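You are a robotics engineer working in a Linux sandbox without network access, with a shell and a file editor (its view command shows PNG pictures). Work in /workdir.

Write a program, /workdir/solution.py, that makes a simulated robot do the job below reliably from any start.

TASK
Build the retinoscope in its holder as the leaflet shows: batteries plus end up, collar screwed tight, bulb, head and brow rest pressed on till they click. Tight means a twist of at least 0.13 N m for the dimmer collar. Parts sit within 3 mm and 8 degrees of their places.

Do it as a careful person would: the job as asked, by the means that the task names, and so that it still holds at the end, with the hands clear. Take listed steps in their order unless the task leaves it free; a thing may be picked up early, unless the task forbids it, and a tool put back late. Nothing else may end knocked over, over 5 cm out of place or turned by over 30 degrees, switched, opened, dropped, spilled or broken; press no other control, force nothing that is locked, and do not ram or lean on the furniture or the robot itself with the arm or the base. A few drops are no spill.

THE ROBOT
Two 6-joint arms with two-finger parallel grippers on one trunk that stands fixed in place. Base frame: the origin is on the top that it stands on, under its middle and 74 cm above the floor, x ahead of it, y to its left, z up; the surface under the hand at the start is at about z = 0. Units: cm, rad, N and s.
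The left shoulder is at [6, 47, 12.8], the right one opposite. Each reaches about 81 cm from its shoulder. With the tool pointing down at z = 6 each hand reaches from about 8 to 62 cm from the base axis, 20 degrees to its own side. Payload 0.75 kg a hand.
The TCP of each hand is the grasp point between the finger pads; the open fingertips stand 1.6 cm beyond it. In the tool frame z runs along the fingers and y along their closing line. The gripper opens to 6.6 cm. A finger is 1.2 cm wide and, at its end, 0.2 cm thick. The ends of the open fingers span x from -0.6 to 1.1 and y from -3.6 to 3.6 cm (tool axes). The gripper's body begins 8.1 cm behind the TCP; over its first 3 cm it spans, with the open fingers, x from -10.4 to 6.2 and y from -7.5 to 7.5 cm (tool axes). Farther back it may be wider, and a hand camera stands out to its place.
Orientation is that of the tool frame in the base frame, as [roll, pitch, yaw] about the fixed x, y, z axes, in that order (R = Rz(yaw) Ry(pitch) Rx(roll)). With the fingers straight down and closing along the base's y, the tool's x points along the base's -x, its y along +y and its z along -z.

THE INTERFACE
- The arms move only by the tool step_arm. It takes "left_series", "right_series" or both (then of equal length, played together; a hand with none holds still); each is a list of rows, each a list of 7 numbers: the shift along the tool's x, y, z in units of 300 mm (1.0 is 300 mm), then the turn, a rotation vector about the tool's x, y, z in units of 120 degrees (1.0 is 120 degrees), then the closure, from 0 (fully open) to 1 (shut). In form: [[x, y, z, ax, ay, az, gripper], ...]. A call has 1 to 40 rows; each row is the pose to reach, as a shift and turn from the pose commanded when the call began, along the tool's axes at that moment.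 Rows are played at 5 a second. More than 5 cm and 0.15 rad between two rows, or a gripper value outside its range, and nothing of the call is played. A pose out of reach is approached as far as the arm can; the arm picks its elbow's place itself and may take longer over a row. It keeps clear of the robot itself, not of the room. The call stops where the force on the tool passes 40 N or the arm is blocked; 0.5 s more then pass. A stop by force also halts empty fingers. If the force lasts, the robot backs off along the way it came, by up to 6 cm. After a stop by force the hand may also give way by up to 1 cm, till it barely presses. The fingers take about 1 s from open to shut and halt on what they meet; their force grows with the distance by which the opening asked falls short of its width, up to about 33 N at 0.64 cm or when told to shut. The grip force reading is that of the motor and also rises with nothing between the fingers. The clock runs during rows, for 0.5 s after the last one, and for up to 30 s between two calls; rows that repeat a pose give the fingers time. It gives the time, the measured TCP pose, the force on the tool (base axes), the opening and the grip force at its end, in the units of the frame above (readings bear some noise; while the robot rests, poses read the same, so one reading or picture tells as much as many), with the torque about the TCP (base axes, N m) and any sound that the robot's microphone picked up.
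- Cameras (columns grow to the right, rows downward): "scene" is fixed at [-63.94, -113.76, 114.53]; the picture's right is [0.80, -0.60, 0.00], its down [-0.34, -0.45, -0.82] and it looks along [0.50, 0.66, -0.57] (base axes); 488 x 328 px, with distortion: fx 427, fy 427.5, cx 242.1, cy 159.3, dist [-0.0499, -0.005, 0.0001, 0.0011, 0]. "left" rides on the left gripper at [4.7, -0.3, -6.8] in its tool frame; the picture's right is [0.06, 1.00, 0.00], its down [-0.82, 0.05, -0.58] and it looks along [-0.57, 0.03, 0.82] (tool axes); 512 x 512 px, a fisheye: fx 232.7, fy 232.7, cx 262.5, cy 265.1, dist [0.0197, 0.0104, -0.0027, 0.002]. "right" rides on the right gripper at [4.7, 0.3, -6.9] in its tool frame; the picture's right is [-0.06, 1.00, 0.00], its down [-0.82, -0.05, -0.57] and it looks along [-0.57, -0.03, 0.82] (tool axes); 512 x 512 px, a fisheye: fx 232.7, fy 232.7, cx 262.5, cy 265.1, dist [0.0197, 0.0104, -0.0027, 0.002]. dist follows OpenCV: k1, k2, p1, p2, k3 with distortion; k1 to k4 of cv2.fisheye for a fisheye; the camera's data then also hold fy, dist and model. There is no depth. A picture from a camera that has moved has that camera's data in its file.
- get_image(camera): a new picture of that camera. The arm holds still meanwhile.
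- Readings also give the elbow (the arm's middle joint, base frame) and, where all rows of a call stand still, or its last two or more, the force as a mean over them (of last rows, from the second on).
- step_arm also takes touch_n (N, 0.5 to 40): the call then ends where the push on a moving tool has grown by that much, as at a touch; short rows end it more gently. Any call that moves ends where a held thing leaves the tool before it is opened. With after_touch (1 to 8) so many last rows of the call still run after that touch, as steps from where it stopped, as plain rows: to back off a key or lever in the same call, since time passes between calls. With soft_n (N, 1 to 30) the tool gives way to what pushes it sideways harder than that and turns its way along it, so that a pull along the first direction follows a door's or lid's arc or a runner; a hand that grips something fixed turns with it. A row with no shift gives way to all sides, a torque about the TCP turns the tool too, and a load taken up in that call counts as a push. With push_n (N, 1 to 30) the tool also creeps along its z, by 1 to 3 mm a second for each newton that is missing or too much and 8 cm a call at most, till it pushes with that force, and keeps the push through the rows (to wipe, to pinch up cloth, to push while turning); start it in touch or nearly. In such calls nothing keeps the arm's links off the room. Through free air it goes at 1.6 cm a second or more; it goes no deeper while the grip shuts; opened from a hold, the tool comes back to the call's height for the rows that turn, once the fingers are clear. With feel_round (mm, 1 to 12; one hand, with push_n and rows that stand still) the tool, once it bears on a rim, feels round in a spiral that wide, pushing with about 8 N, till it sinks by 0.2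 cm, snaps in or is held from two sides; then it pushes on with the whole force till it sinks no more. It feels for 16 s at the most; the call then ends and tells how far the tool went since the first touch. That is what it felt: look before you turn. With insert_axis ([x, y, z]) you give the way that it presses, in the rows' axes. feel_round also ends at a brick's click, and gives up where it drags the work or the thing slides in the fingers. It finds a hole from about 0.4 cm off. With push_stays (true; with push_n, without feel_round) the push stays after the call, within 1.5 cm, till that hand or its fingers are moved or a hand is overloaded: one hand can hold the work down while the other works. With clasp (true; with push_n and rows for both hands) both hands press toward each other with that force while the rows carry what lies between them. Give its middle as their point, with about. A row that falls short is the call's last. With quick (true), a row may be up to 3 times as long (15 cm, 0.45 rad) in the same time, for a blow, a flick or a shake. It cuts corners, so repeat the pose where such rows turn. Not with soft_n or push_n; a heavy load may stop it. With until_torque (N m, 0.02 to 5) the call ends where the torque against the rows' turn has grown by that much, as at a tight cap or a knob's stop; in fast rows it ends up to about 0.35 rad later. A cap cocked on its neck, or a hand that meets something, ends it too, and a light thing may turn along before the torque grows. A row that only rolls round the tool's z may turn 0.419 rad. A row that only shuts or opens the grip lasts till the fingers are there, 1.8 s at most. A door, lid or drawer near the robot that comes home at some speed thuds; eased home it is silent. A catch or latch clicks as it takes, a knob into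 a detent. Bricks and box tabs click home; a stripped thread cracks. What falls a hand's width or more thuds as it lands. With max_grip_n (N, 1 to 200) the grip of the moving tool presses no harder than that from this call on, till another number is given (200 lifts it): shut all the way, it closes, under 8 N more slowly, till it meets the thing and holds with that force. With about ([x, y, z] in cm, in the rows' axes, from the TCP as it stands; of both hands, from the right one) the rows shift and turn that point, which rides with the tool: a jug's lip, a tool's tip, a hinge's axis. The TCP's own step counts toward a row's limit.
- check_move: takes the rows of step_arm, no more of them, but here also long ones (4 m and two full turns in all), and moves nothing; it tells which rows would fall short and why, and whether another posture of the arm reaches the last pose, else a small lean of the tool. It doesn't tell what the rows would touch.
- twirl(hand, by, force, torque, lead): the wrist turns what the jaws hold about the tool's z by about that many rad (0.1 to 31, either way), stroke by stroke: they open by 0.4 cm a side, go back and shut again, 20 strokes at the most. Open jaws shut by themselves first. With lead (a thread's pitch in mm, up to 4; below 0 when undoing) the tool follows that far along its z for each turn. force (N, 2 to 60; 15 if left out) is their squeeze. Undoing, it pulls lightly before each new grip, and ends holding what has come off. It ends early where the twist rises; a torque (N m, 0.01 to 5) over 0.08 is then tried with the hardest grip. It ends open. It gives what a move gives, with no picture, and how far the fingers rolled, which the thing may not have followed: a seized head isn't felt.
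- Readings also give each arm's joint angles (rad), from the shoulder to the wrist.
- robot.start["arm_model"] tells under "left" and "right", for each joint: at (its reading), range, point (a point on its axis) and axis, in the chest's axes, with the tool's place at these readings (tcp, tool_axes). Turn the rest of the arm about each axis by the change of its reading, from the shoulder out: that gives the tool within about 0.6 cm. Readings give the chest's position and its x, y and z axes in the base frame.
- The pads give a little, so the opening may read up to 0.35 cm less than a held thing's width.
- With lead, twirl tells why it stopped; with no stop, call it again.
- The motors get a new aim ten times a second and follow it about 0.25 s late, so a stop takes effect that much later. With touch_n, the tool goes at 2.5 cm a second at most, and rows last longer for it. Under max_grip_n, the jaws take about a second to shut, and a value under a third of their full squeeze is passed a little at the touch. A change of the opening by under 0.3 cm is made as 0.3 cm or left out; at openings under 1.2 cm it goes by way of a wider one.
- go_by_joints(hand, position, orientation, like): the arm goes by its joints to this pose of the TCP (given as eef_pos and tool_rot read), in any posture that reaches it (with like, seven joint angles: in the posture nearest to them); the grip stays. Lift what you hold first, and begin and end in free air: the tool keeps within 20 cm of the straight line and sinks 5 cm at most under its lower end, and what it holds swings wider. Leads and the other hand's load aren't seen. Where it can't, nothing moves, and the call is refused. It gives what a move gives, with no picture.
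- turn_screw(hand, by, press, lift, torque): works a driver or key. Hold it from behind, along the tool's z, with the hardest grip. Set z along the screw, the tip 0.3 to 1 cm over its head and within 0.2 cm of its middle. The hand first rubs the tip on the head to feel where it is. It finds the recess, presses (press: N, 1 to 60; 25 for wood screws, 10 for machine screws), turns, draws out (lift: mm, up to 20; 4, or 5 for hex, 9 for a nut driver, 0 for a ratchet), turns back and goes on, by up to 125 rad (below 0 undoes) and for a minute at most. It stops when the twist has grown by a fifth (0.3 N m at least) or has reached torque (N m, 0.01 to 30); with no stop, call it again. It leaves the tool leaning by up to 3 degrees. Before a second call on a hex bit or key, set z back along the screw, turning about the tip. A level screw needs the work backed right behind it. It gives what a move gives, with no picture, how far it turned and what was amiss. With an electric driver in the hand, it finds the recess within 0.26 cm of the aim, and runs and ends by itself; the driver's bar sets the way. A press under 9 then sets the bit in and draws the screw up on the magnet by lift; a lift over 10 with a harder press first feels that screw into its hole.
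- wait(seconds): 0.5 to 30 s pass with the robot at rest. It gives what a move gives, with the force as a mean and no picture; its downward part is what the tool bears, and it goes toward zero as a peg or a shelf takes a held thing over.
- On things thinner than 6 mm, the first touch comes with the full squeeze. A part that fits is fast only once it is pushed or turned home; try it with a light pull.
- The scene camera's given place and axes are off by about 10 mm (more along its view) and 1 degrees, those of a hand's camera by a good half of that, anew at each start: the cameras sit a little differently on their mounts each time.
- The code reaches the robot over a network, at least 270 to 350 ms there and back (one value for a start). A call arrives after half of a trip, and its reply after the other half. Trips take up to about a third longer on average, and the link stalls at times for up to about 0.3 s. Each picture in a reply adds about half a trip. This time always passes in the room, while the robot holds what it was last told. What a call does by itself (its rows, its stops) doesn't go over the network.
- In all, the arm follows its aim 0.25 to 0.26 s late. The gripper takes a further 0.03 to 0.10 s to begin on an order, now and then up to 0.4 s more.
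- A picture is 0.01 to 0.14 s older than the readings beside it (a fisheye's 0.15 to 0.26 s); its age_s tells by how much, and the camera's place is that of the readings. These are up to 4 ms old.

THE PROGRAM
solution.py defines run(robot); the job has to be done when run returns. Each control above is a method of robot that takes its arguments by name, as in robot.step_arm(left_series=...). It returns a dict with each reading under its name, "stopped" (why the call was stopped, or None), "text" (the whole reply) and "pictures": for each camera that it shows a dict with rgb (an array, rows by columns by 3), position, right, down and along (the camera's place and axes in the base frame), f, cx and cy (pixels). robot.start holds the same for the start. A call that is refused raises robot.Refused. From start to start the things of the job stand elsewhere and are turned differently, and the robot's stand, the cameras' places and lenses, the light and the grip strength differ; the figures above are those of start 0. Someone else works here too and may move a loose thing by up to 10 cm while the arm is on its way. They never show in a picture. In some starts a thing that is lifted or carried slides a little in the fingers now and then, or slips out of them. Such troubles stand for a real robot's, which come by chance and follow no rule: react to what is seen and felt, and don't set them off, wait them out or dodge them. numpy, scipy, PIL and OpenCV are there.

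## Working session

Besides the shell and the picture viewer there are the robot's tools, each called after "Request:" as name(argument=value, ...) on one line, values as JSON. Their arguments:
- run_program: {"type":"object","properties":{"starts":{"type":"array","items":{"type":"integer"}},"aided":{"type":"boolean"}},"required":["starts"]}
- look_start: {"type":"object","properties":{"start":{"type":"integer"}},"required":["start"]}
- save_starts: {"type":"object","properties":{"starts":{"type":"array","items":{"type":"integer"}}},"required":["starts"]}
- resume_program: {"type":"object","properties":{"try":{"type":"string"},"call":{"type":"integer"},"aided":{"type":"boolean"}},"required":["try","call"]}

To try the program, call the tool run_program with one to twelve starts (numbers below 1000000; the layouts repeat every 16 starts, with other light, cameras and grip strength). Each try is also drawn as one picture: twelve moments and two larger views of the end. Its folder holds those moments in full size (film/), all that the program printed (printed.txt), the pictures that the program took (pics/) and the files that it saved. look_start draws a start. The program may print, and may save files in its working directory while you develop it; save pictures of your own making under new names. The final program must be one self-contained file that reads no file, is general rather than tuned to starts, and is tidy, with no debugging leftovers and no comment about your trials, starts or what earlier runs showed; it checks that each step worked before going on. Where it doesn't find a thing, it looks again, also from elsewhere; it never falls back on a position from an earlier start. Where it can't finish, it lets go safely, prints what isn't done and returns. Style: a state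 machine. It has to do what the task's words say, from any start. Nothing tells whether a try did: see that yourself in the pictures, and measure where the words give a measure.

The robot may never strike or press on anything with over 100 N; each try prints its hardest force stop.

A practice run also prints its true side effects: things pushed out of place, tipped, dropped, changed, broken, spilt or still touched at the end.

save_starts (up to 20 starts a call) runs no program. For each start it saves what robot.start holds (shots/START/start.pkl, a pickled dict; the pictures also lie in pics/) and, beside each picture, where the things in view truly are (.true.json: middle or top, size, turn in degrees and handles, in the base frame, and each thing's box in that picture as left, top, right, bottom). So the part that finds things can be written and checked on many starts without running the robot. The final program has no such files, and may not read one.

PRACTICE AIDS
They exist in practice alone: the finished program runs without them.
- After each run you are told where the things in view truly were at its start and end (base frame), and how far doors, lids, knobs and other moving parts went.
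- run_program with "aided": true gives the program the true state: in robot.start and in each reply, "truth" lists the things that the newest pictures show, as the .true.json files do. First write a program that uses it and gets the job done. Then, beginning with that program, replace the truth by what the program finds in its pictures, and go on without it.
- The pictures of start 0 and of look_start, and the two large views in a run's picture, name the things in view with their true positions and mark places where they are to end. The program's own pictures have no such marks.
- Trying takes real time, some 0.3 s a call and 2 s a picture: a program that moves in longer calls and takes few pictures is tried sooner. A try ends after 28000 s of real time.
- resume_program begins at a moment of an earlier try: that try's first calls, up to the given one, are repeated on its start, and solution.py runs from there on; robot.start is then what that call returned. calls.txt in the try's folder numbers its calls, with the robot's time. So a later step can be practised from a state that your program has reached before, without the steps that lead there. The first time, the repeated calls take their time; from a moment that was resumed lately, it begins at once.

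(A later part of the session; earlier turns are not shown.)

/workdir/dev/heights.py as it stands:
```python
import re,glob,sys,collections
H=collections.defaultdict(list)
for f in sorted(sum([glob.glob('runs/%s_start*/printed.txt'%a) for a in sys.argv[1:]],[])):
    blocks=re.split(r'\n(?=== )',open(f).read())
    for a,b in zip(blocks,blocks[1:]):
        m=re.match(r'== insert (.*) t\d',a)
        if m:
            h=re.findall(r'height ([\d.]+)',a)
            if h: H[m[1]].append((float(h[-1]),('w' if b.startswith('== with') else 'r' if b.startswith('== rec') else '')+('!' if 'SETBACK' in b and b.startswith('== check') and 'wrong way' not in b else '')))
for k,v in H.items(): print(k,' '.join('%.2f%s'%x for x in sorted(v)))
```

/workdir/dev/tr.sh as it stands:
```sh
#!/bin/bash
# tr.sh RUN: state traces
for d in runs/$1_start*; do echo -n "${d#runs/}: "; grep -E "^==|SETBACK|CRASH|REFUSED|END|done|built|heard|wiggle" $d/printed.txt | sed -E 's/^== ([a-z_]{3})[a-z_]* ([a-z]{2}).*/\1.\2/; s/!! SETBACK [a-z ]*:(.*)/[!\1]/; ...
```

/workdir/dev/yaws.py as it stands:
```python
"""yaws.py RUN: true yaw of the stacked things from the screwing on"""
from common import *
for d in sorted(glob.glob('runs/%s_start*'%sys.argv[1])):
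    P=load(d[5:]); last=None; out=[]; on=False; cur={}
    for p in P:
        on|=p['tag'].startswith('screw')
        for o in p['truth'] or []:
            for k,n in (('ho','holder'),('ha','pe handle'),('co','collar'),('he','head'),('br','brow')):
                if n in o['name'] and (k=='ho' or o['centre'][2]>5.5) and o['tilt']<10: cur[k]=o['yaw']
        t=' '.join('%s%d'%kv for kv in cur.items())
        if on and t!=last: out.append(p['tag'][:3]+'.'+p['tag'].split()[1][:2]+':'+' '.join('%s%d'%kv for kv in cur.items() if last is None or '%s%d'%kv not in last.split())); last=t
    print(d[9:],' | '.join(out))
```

```bash
cd /workdir; for r in 026 027 028 029 030 031 032; do bash dev/tr.sh $r 110 2>/dev/null; done | cut -c1-130; cat src/d_hand.py
```

```text
026_start0: sea.ha HA CRASH Traceback (most recent call last):     try: s.work(); s.leave(); print('END t%.0f'%s.robot.clo

026_start14: sea.ha HA CRASH Traceback (most recent call last):     try: s.work(); s.leave(); print('END t%.0f'%s.robot.clo

026_start2: sea.ha HA CRASH Traceback (most recent call last):     try: s.work(); s.leave(); print('END t%.0f'%s.robot.clo

026_start3: sea.ha HA CRASH Traceback (most recent call last):     try: s.work(); s.leave(); print('END t%.0f'%s.robot.clo

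026_start5: sea.ha HA CRASH Traceback (most recent call last):     try: s.work(); s.leave(); print('END t%.0f'%s.robot.clo

026_start6: sea.ha HA CRASH Traceback (most recent call last):     try: s.work(); s.leave(); print('END t%.0f'%s.robot.clo

027_start0: sea.ha HA ~~~~~~~~~~~~~~~~ chk [! not seen on the instrument] sea.ha loc.ha pic.ha [! no way to take it] rec.h

027_start14: sea.ha loc.ha [! another part has been moved] sea.ha HA ~ chk BA ~ chk BA ~ chk CO ~ chk scr.co BU <snap> chk 

027_start2: sea.ha HA ~~ chk BA chk BA ~~ chk CO ~ chk scr.co BU <snap> <pop> chk SL ~ chk HE-stage HE chk pre.he <snap> c

027_start3: sea.ha HA ~~ chk BA ~ chk BA chk CO ~ chk scr.co BU-stage BU ~ <snap> chk SL ~ chk HE chk pre.he <snap> chk BR

027_start5: sea.ha HA ~ chk BA ~ chk BA ~ chk CO chk scr.co BU chk pre.bu <snap> chk SL ~ chk HE chk pre.he <snap> chk BR 

027_start6: sea.ha loc.ha pic.ha car.ha [! the right hand did not get to its place] rec.ha sea.ha loc.ha [! not where it w

028_start1: sea.ha HA ~ chk BA ~ chk loc.ba pic.ba [! the fingers did not get round it] rec.ba sea.ba loc.ba pic.ba [! the

028_start10: sea.ha HA ~~ chk BA ~ chk BA ~ chk CO chk scr.co BU chk pre.bu <snap> chk loc.sl pic.sl [! the fingers did not

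028_start11: sea.ha HA ~ chk BA ~ chk BA ~ chk CO ~ chk scr.co BU-stage BU <snap> chk SL ~ chk HE chk pre.he <snap> chk BR-

028_start12: sea.ha HA ~ chk loc.ba pic.ba [! another part has been moved] sea.ba BA ~ chk BA ~ chk CO ~ chk scr.co BU-stag

028_start13: sea.ha HA ~ chk BA ~ chk BA ~ chk CO chk scr.co BU ~ <snap> chk SL ~ chk HE-stage HE ~ chk pre.he <snap> chk B

028_start15: sea.ha HA ~ chk loc.ba pic.ba car.ba [! the left hand did not get to its place] rec.ba sea.ba BA ~ chk BA ~ ch

028_start4: sea.ha HA ~ chk BA ~ chk loc.ba [! another part has been moved] sea.ba BA ~ chk CO ~ chk scr.co BU ~ <snap> ch

028_start7: sea.ha HA-stage HA ~~ chk BA ~ chk BA ~ chk CO ~~ chk scr.co BU <thud> chk [! not seen on the instrument] sea.

028_start8: sea.ha HA-stage loc.ha [! not where it was] sea.ha loc.ha pic.ha [! not held as it should be] rec.ha sea.ha lo

028_start9: sea.ha HA ~ chk BA ~ chk BA ~ chk loc.co pic.co [! not held as it should be] rec.co set.co CO chk scr.co BU <s

029_start2: 
029_start3: 
029_start5: 
030_start32: sea.ha HA-stage HA ~ chk BA chk BA ~ chk CO chk scr.co BU chk pre.bu <snap> chk SL chk HE-stage HE ~ chk pre.h

030_start33: sea.ha HA ~ chk BA ~ chk BA-stage BA ~ chk CO ~~~~~~~~ chk [! not seen on the instrument] sea.co CO ~ chk scr.

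030_start34: sea.ha HA ~ chk BA ~ chk BA ~ chk CO ~~ chk scr.co BU <snap> chk SL ~ chk HE-stage HE ~ chk str.he chk pre.he 

030_start37: sea.ha HA ~~~ chk BA ~ chk BA ~ chk CO chk scr.co BU chk pre.bu [! no click] chk pre.bu <snap> chk SL ~ chk HE

030_start38: sea.ha loc.ha pic.ha [! no way to take it] rec.ha sea.ha HA-stage loc.ha [! not where it was] sea.ha loc.ha [!

030_start39: sea.ha HA-stage HA ~ chk BA ~~ chk BA ~~ chk CO chk scr.co BU <snap> chk SL ~ chk HE ~ chk str.he chk pre.he <

030_start40: sea.ha HA-stage HA ~~ chk BA-stage BA ~ chk BA ~ chk CO chk scr.co BU ~ <snap> chk SL ~ chk HE-stage HE ~ chk 

030_start41: sea.ha HA ~ chk BA ~ chk BA ~ chk loc.co pic.co [! the fingers did not get round it] rec.co sea.co CO ~ chk sc

030_start42: sea.ha HA ~~ chk BA ~ chk BA ~ chk CO chk scr.co BU ~ <snap> chk SL ~ chk HE ~ chk pre.he <snap> chk BR-stage 

030_start43: sea.ha HA ~ chk BA ~ chk BA ~ chk CO chk scr.co loc.bu pic.bu [! not held as it should be] rec.bu sea.bu BU <s

030_start44: sea.ha HA ~ chk BA ~ chk BA ~ chk CO ~ chk scr.co BU-stage BU <snap> chk SL ~ chk HE ~ chk pre.he <snap> chk B

030_start46: sea.ha HA ~ chk BA ~ chk BA ~ chk CO ~ chk scr.co BU <snap> chk SL ~ chk HE ~ chk pre.he <snap> chk loc.br [! 

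031_start35: sea.ha HA ~~~ chk BA chk BA ~ chk CO chk scr.co BU-stage BU chk pre.bu <snap> chk SL ~ chk HE chk pre.he <snap

031_start36: sea.ha HA ~~ chk BA ~ chk BA ~ chk loc.co pic.co [! not held as it should be] rec.co sea.co CO ~ chk scr.co lo

031_start45: sea.ha HA ~ chk BA ~ chk BA-stage BA-stage BA ~~ chk CO ~ chk scr.co BU ~ <snap> chk SL ~ chk HE-stage HE ~ ch

031_start47: sea.ha HA ~ chk BA ~ chk BA ~ chk CO ~ chk scr.co BU ~ <snap> chk SL ~ chk HE ~ chk pre.he <snap> chk BR ~~~~~

031_start48: sea.ha HA-stage loc.ha pic.ha [! the fingers did not get round it] rec.ha sea.ha HA ~ chk BA ~ chk BA ~ chk CO

031_start49: sea.ha HA ~ chk BA ~ chk BA-stage BA ~ chk CO ~ chk scr.co BU-stage loc.bu pic.bu [! not where it was] loc.bu 

031_start50: sea.ha HA ~~ chk BA ~ chk BA ~ chk CO chk scr.co loc.bu sea.bu [! not seen on the table] sea.bu [! not seen on

031_start53: sea.ha HA ~ chk loc.ba pic.ba car.ba [! the right hand did not get to its place] rec.ba sea.ba BA-stage loc.ba

031_start54: sea.ha HA-stage HA-stage HA ~~ chk BA ~ chk BA ~ chk CO chk scr.co BU ~ <snap> <pop> chk pre.bu <snap> chk SL 

031_start57: sea.ha HA ~ chk BA ~ chk BA ~ chk CO ~ chk scr.co loc.bu sea.bu [! not seen on the table] sea.bu [! not seen o

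031_start59: sea.ha HA ~ chk BA ~ chk BA ~ chk CO ~ chk scr.co BU-stage BU-stage BU-stage BU ~ chk pre.bu <snap> chk SL ~ c

031_start60: sea.ha HA ~ chk BA ~ chk BA ~ chk CO ~ chk scr.co BU-stage BU chk pre.bu <snap> chk SL ~ chk HE ~ chk pre.he <

032_start61: sea.ha HA ~ chk loc.ba [! something else has been moved] sea.ba BA ~ chk BA ~ chk CO chk scr.co BU ~ <snap> ch

032_start63: sea.ha HA ~ chk BA-stage BA ~ chk loc.ba [! something else has been moved] sea.ba BA ~ chk CO ~ chk scr.co BU 

032_start66: sea.ha HA ~~~ chk BA ~ chk BA ~ chk CO ~ chk scr.co loc.bu pic.bu [! not held as it should be] rec.bu sea.bu B

032_start72: sea.ha HA-stage HA ~ chk BA-stage BA ~ chk BA chk CO chk scr.co BU <snap> chk SL ~ chk loc.he pic.he car.he [!

032_start73: sea.ha HA ~ chk BA ~ chk BA-stage BA ~ chk CO ~ chk scr.co BU ~ <snap> chk SL ~ chk HE ~~ chk [! it faces the 

032_start76: sea.ha HA ~~~~~~ wit.ha car.ha ins.ha ~~~~~~ wit.ha car.ha ins.ha ~~~~~~ wit.ha car.ha ins.ha ~~~~~~ wit.ha [!



# ---------------------------------------------------------------- arms

UPPER, FORE, HAND, OPEN = np.array([6.0, 0, 30]), 30.0, 19.97, 6.6
CROOK = np.arctan2(UPPER[0], UPPER[2])
GIVE = np.array([13, 6.3, 5.3, 27, 11, 0]) * 1e-3       # rad that a joint trails for each N m
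DRAG = np.array([[0.07, 0.9, 0.85, 0.06, 0.17, 0],      # N m of friction, turning forward and back
                 [0.07, 1.8, 1.1, 0.06, 0.17, 0]])
FLAWS = np.r_[[0.03] * 6, 0.3, 0.25, 0.15, [0.005] * 3, [0.1] * 3, [0.004] * 3, 0.002, 0.005, 0.015, 0.015]


def dearth(value, least, ample):
    """A cost that is 0 where value is ample, 1 where it is the least allowed, and endless below that."""
    return np.where(value < least, np.inf, np.maximum((ample - value) / (ample - least), 0) ** 2)


def nudged(T, motion):
    return pose(T[:3, 3] + motion[:3], turn(motion[3:]) @ T[:3, :3])


class Hand:
    """One arm: its kinematics, the learnt errors of its readings, and what it holds."""

    def __init__(self, robot, name):
        self.robot, self.name = robot, name
        model = robot.start['arm_model'][name]
        joints = [0, 1, 3, 4, 5, 6]
        self.shoulder = np.array(model['point'][1]) + robot.start['chest position']
        self.signs = np.ones(6) if name == 'right' else np.array([-1, 1, 1, -1, 1, -1.0])
        self.limits = np.array(model['range'])[joints]
        self.flaws, self.doubt = np.zeros(len(FLAWS)), np.diag(FLAWS ** 2)
        self.closure, self.load, self.hold, self.clicks = 0.0, None, None, 0
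        self.shunned = []       # poses at which something went wrong
        self.note(robot.start)
        self.nominal = inv(self.reading) @ View(robot.start['pictures'][name]).read
        self.mount, self.hues = self.nominal, 0

    def note(self, reply):
        """Take in the readings of a reply."""
        def value(key):
            return np.array(reply[f'{self.name}_{key}'], float)
        self.reading = pose(value('eef_pos'), Rotation.from_euler('xyz', value('tool_rot')).as_matrix())
        self.q = value('joint angles')[[0, 1, 3, 4, 5, 6]] * self.signs
        self.width, self.torque = float(value('gripper_width')), value('ft_torque')
        self.force = value('mean force' if f'{self.name}_mean force' in reply else 'contact_force')
        self.update()

    def update(self):
        self.T = self.true(self.reading, self.q)
        if self.load:
            self.load.T = self.T @ self.hold

    def chain(self, q):
        """The joints' axes, a point on each, and the tool's pose."""
        A = turn(EZ * q[0])
        B, C = A @ turn(EY * q[1]), A @ turn(EY * (q[1] + q[2]))
        D = C @ turn(EZ * q[3])
        E = D @ turn(EY * q[4])
        elbow = self.shoulder + B @ UPPER
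        wrist = elbow + FORE * C[:, 2]
        return (np.array([EZ, A[:, 1], A[:, 1], C[:, 2], D[:, 1], E[:, 2]]),
                np.array([self.shoulder, self.shoulder, elbow, wrist, wrist, wrist]),
                pose(wrist + HAND * E[:, 2], E @ turn(EZ * q[5])))

    def jacobian(self, q):
        axes, points, T = self.chain(q)
        return np.c_[cross(axes, T[:3, 3] - points), axes].T

    def solve(self, T):
        """The joint angles for poses as read, with the wrist bent forward; out of reach the elbow is straight."""
        w = T[..., :3, 3] - HAND * T[..., :3, 2] - self.shoulder
        upper, span = np.linalg.norm(UPPER), np.linalg.norm(w, axis=-1)
        bend = np.arccos(np.clip((span ** 2 - upper ** 2 - FORE ** 2) / (2 * upper * FORE), -1, 1))
        rise = np.arccos(w[..., 2] / span) - np.arctan2(FORE * np.sin(bend), upper + FORE * np.cos(bend))
        waist = np.arctan2(w[..., 1], w[..., 0])
        x, y, z = np.moveaxis(T[..., :3, :3], -2, 0)
        c, s = np.cos(waist)[..., None], np.sin(waist)[..., None]
        x, y = c * x + s * y, c * y - s * x
        c, s = np.cos(rise + bend)[..., None], np.sin(rise + bend)[..., None]
        x, z = c * x - s * z, c * z + s * x
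        return np.stack([waist, rise - CROOK, bend + CROOK, np.arctan2(y[..., 2], x[..., 2]),
                         np.arccos(np.clip(z[..., 2], -1, 1)), np.arctan2(z[..., 1], -z[..., 0])], -1)

    def strain(self, T):
        """How awkward poses are: near the end of the reach, a straight wrist, a joint's stop or an earlier mishap."""
        q = self.solve(T) - self.flaws[:6]
        room = np.minimum(q - self.limits[:, 0], self.limits[:, 1] - q).min(-1)
        unlike = [(((T - other) * [2, 2, 2, 0.2]) ** 2).sum((-1, -2)) for other in self.shunned]
        return dearth(q[..., 2] - CROOK, 0.3, 0.65) + dearth(q[..., 4], 0.3, 0.65) + dearth(room, 0.12, 0.4) \
            + dearth(-abs(q[..., 3]), -2.3, -1.5) + 3 * np.exp(-np.array(unlike) / 2).sum(0)

    def flaw_basis(self, q):
        """How each kind of error in the arm shifts and turns the tool."""
        axes, points, T = self.chain(q)
        p, R, none = T[:3, 3], T[:3, :3], np.zeros((3, 3))
        J = np.c_[cross(axes, p - points), axes].T
        centres = np.array([(points[1] + points[2]) / 2, (points[2] + points[3]) / 2, points[3] + R @ [-1, 0, 6]])
        sag = [0.08 * cross(-EZ, axes[j]) @ (centres[min(j, 3) - 1:] - points[j]).sum(0) for j in (1, 2, 3, 4)]
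        return np.block([[J[:3], R, none, np.eye(3), cross(np.eye(3), p - self.shoulder).T, J[:3, 1:5] * sag],
                         [J[3:], none, R, none, np.eye(3), J[3:, 1:5] * sag]])

    def true(self, reading, q):
        return nudged(reading, self.flaw_basis(q) @ self.flaws)

    def joints(self, T):
        """The joint angles that truly bring the tool to T."""
        q = self.solve(T)
        for _ in range(3):
            q = self.solve(nudged(T, -self.flaw_basis(q) @ self.flaws))
        return q

    def lag(self):
        """How far each joint's aim is ahead of it, from the motors' torques."""
        axes, points, _ = self.chain(self.q)
        torques = np.r_[cross(axes[:3], points[3] - points[:3]) @ self.force / 100, axes[3:] @ self.torque]
        return -GIVE * torques

    def rows(self, path, ahead=True):
        """Rows that lead the joints along a path, each aim ahead of its joint by what friction takes."""
        start = self.solve(self.reading)
        lag, trail, rows = self.lag(), start.copy(), []
        aim = nudged(self.reading, self.jacobian(start) @ lag)
        for q in path:
            if ahead:
                lag = np.where(q > trail + 0.0015, np.maximum(lag, GIVE * DRAG[0]), lag)
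                lag = np.where(q < trail - 0.0015, np.minimum(lag, -GIVE * DRAG[1]), lag)
                trail = np.clip(trail, q - 0.0015, q + 0.0015)
            D = inv(aim) @ nudged(self.chain(q)[2], self.jacobian(q) @ lag)
            rows.append(np.r_[D[:3, 3] / 30, turn_vector(D[:3, :3]) / np.radians(120), self.closure].tolist())
        return rows

    def call(self, rows, **options):
        reply = self.robot.step_arm(**{self.name + '_series': rows}, **options)
        self.note(reply)
        heard = str(reply.get('heard'))
        self.clicks += heard.count('snap') + heard.count('click') - heard.count('pop')
        return reply

    def follow(self, path, rest=2, ahead=True, **options):
        """Go along a path of joint angles, and rest for some rows."""
        path = list(path) + [path[-1]] * rest
        while True:
            reply, path = self.call(self.rows(path[:40], ahead), **options), path[40:]
            if reply['stopped'] or not path:
                return reply

    def line(self, T, step=2.0):
        """The joint angles along a straight move."""
        length, twist = gap(self.T, T)
        count = int(max(length / step, twist / (2.5 * step))) + 1
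        return [self.joints(blend(self.T, T, (k + 1) / count)) for k in range(count)]

    def sweep(self, q0, q1, step=2.8):
        """The joint angles along a move by the joints, easing in and out."""
        poses = [self.chain(q0 + (q1 - q0) * s)[2] for s in np.linspace(0, 1, 9)]
        rate = max(max(d / step, a / (2.2 * step)) for d, a in map(gap, poses, poses[1:])) * 8
        count = int(max(rate, abs(q1 - q0).max() / 0.15)) + 1
        shares = np.cumsum([0.5] + [1] * (count - 1) + [0.5]) / count
        return [q0 + (q1 - q0) * s for s in shares]

    def move(self, T, step=2.0, **options):
        return self.follow(self.line(T, step), **options)

    def glide(self, T, step=0.25, **options):
        """Go on the way the hand was going, so that friction stays as it is and the move comes out exact."""
        return self.move(T, step, ahead=False, **options)

    def approach(self, T, back, point, within=0.07):
        """Come to T against the direction back, till that point of the tool is on the line of approach."""
        for start in (1.9, 1.5, 1.5, 1.5):
            self.move(shifted(T, (start + 0.7) * back), 0.9, rest=0)
            for share in (start, 0.9, 0.4, 0):
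                self.glide(shifted(T, share * back), 0.3, rest=1)
            if np.linalg.norm(cross(carry(self.T, point) - carry(T, point), back)) < within:
                break
            within += 0.015

    def bear(self, T, point, force, rows=3):
        """Aim for T, and so much farther as makes that point of the tool push down harder by force."""
        J, q = self.jacobian(self.q), self.solve(self.reading)
        torques = J.T @ np.r_[-EZ, cross(self.T[:3, :3] @ point, -EZ)] * force / 100
        change = GIVE * torques + self.joints(T) - self.joints(self.T)
        return self.follow([q + change * (k + 1) / rows for k in range(rows)], ahead=False)

    def relax(self, share=1.0):
        """Bring the aim that share of the way back to where the tool is, so that it presses less or not at all."""
        q, lag = self.solve(self.reading), self.lag()
        self.follow([q - lag * share * k / 4 for k in range(1, 5)], ahead=False)

    def wiggle(self, T, point, degrees):
        """Bearing down lightly, slide that point of the tool to where T has it, twisting to and fro about it."""
        T = shifted(T, (carry(self.T, point) - carry(T, point)) * EZ)
        path = [turned(blend(self.T, T, min(k / 4, 1)), about(EZ, degrees * np.sin(k * np.pi / 4)), carry(T, point))
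                for k in range(1, 13)]
        self.follow([self.joints(P) for P in path], rest=1, ahead=False, push_n=2, insert_axis=(-self.T[2, :3]).tolist())

    def roll(self, by, step, **options):
        shares = np.minimum(np.arange(1, abs(by) / step + 3) * step / abs(by), 1)
        return self.call([[0] * 5 + [by * share / np.radians(120), self.closure] for share in shares], **options)

    def grip(self, width, force=200, rest=1):
        if width < OPEN or self.width < OPEN - 0.2:
            self.closure = float(np.clip(1 - width / OPEN, 0, 1))
            self.call([[0] * 6 + [self.closure]] * (1 + rest), max_grip_n=force)

    def picture(self):
        return self.robot.get_image(camera=self.name)['pictures'][self.name]

    def view(self, picture):
        view = View(picture, self.hues)
        self.hues = view.hues
        view.T, view.blockers = self.T @ self.mount, fingers_at(self.T, self.width)
        view.hand, view.tool, view.width, view.basis = self, self.T, self.width, self.flaw_basis(self.q)
        return view
```

```bash
cd /workdir; sed -n 355,420p runs/032_start76/printed.txt | cut -c1-200; python dev/yaws.py 032; python dev/heights.py 032
```

```text
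  mounted 0.46 z12.42 aside 0.02 sleeve [15.8 -2.7 13.9] y44 t1 /y-22 t0 err [-0.01 0.00 -0.07]
== locate head t1287 call 551
  #92 r arm 0.05/0.1 marks [0.65 0.52] w6.59
  #93 r arm 0.02/0.1 marks [0.49 0.46] w6.59
  facing -1.19 sum 0.40 FLIPPED head [19.9 -29.4 4.2] y-77 t0 /y-86 t0 err [0.46 0.01 0.02]
  SABOTAGE head
  found 0.40 0.48 head [19.9 -29.4 4.2] y102 t0 /y-86 t0 err [0.51 0.02 0.02]
== pick head t1300 call 555
  leg r -167/0->133/0 w3.0 c0.1 final
  #94 r arm 0.07/0.1 marks [0.70 0.49] w4.29
     refit 0.04/1.4 0.41 head [19.9 -29.5 4.2] y100 t0 /y-86 t0 err [0.49 -0.03 0.03]
     approach [-0.01 0.01 -0.03] 0.1
     glide [0.01 0.01 0.03] 0.2 F[0 1 6]
== carry head t1324 call 567
  #95 r arm 0.02/0.0 marks [0.71 0.49] w2.96
     mv 0.06/1.1 sup 19 0.22 head [20.0 -29.4 8.6] y100 t1 /y-86 t0 err [0.49 0.04 0.09]
  #96 r arm 0.04/0.1 marks [0.52 0.59] w2.90
     mv 0.07/1.3 sup 21 0.24 head [15.9 -2.7 21.6] y43 t3 /y-141 t0 err [0.01 0.04 -0.06]
     mv 0.07/0.3 sup 9 0.34 sleeve [15.8 -2.7 14.0] y44 t0 /y-22 t0 err [0.02 0.06 0.02]
     height 18.22 rise -0.00
== insert head t1330 call 570
     approach [0.08 -0.02 0.06] 0.3
     glide [0.01 -0.08 0.05] 0.2 F[4 17 4]
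     glide [-0.00 -0.05 0.07] 0.2 F[5 16 5]
     wiggle [0.12 0.03 14.15] F10 w2.90
  #97 r arm 0.03/0.0 marks [0.57 0.53] w2.90
     mv 0.05/1.2 sup 19 0.22 head [16.0 -2.7 17.5] y43 t1 /y-140 t3 err [0.03 0.06 -0.17]
     mv 0.11/0.5 sup 8 0.56 sleeve [15.9 -2.6 14.0] y44 t0 /y-22 t0 err [0.03 0.10 0.00]
     height 14.13 rise -0.02
== check head t1364 call 588
  #98 r arm 0.02/0.0 marks [0.68 0.40] w6.59
  #99 r arm 0.06/0.1 marks [0.52 0.49] w6.59
  mounted 0.43 z14.13 aside 0.13 head [15.9 -2.6 17.6] y40 t1 /y-141 t0 err [0.07 0.01 -0.08]
  facing -1.07 sum 0.40 FLIPPED head [15.9 -2.6 17.6] y-139 t1 /y-141 t0 err [0.04 0.05 -0.08]
!! SETBACK head: it faces the wrong way
== pick head t1377 call 593
  leg r 130/0->-46/0 w3.0 c0.2 final
  #100 r arm 0.01/0.1 marks [0.49 0.63] w4.30
     refit 0.06/1.2 0.44 head [15.9 -2.6 17.6] y-138 t1 /y-141 t0 err [0.06 -0.01 -0.08]
     approach [0.06 0.04 0.51] 0.6
     glide [-0.03 -0.02 -0.05] 0.2 F[1 3 1]
== carry head t1402 call 605
  #101 r arm 0.02/0.0 marks [0.53 0.63] w2.90
     mv 0.05/0.6 sup 24 0.31 head [15.8 -2.8 21.8] y-138 t1 /y-140 t0 err [-0.03 0.04 -0.05]
  #102 r arm 0.03/0.1 marks [0.68 0.59] w2.82
     mv 0.04/0.3 sup 8 0.11 head [15.7 -2.6 21.3] y43 t1 /y42 t2 err [-0.03 0.11 2.76]
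     mv 0.10/0.4 sup 8 0.30 sleeve [15.9 -2.8 14.0] y44 t0 /y-21 t0 err [0.09 -0.04 0.02]
     height 17.94 rise 0.00
== insert head t1410 call 608
      ~1420  stop 6 (right hand): the force on the tool passed its limit at 40 N (the readings are from after the stop)
      ~1437  stop 6 (right hand): the force on the tool passed its limit at 40 N (the readings are from after the stop)
     approach [-0.13 0.07 0.24] 0.4
     glide [-0.11 0.06 1.10] 1.5 F[2 10 18]
      ~1451  heard: snap | stop 16 (right hand): the force on the tool passed its limit at 40 N (the readings are from after the stop)
     glide [-0.23 0.02 2.12] 2.8 F[2 8 8]
     wiggle [-0.22 0.12 16.95] F5 w2.74
     wiggle [-0.10 0.06 16.93] F9 w2.74
     wiggle [-0.02 -0.01 16.96] F4 w2.74
     wiggle [-0.09 0.00 16.94] F3 w2.74
     wiggle [0.12 0.08 16.95] F7 w2.74
     wiggle [-0.10 0.02 16.94] F11 w2.74
     wiggle [0.01 -0.05 16.92] F11 w2.74
     wiggle [0.14 0.12 16.95] F8 w2.74
  #103 r arm 0.02/0.0 marks [0.69 0.56] w2.74
     mv 0.04/0.6 sup 9 0.12 head [16.0 -2.9 20.4] y43 t1 /y42 t1 err [0.04 -0.05 2.80]
     mv 0.21/0.9 sup 7 0.25 sleeve [16.0 -2.9 14.0] y44 t1 /y-20 t1 err [0.07 -0.02 0.01]
start61 scr.co:ho48 ha-12 co-84 | loc.bu:ha-17 co-79 | ins.bu:ha-15 co-78 | ins.sl:ha-16 | car.he:he-132 | ins.he:ha-14 co-77 | car.he:he-133 | car.he:he48 | car.he:he49 | car.br:br49
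start63 scr.co:ho131 ha131 co-43 | loc.bu:ha127 co-38 | che.bu:ha128 co-37 | car.he:he-49 | ins.he:ha130 co-35 he-48 | car.he:he131 | ins.he:he132 | che.he:he131 | car.br:br131
start66 scr.co:ho75 ha-106 co-156 | loc.bu:ha-109 co-165 | che.bu:ha-108 co-164 | che.bu:ha-107 co-163 | car.he:he-150 | car.he:he-151 | car.he:he-103 | car.he:he75 | ins.he:he76 | car.br:br76
start72 scr.co:ho-109 ha-109 co5 | loc.bu:ha-113 co-1 | che.bu:ha-112 co0 | che.sl:ha-111 | car.he:he71 | ins.he:co1 | che.he:ha-110 he70 | car.he:he-107 | ins.he:ha-111 | che.he:he-108 | car.br:br-108 | ins.br:br-107 | che.br:ha-110 he-107
start73 scr.co:ho51 ha110 co58 | loc.bu:ha106 co59 | che.bu:ha107 | ins.sl:ha106 | car.he:he-129 | ins.he:ha109 co62 | che.he:he-128 | car.he:he-129 | car.he:he51 | ins.he:he52 | che.he:ha110 | car.br:br51 | ins.br:ha109 br50 | che.br:br51
start76 scr.co:ho42 ha-19 co17 | loc.bu:ha-22 co-39 | che.bu:ha-20 co-37 | ins.sl:ha-18 co-34 | che.sl:co-35 | car.he:he-86 | car.he:he-141 | ins.he:he-140 | che.he:he-141 | car.he:he-140 | car.he:he42 | che.he:ha-19 co-36 he41 | car.br:br42 | ins.br:ha-18 co-35 he43 | che.br:he42 | che.br:he43 br43
handle 1.18 1.22 1.22 1.27 1.30 1.44 3.30w 3.36w 3.37w 3.48w
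battery 9.19 9.50 9.56 9.58 9.61 9.64 9.66 9.71 9.73 9.74 9.97 10.02
collar 11.43 11.43 11.46 11.46 11.51 11.51
bulb 13.08 13.19 13.29 13.31 13.31 13.35
sleeve 12.54 12.56 12.56 12.58 12.61 12.61
head 14.13 14.14 14.15 14.17 14.18 14.20 14.21 14.22 14.23 14.27 14.35 16.99
brow rest 20.30 20.38 20.38 20.54 20.57 20.60
```

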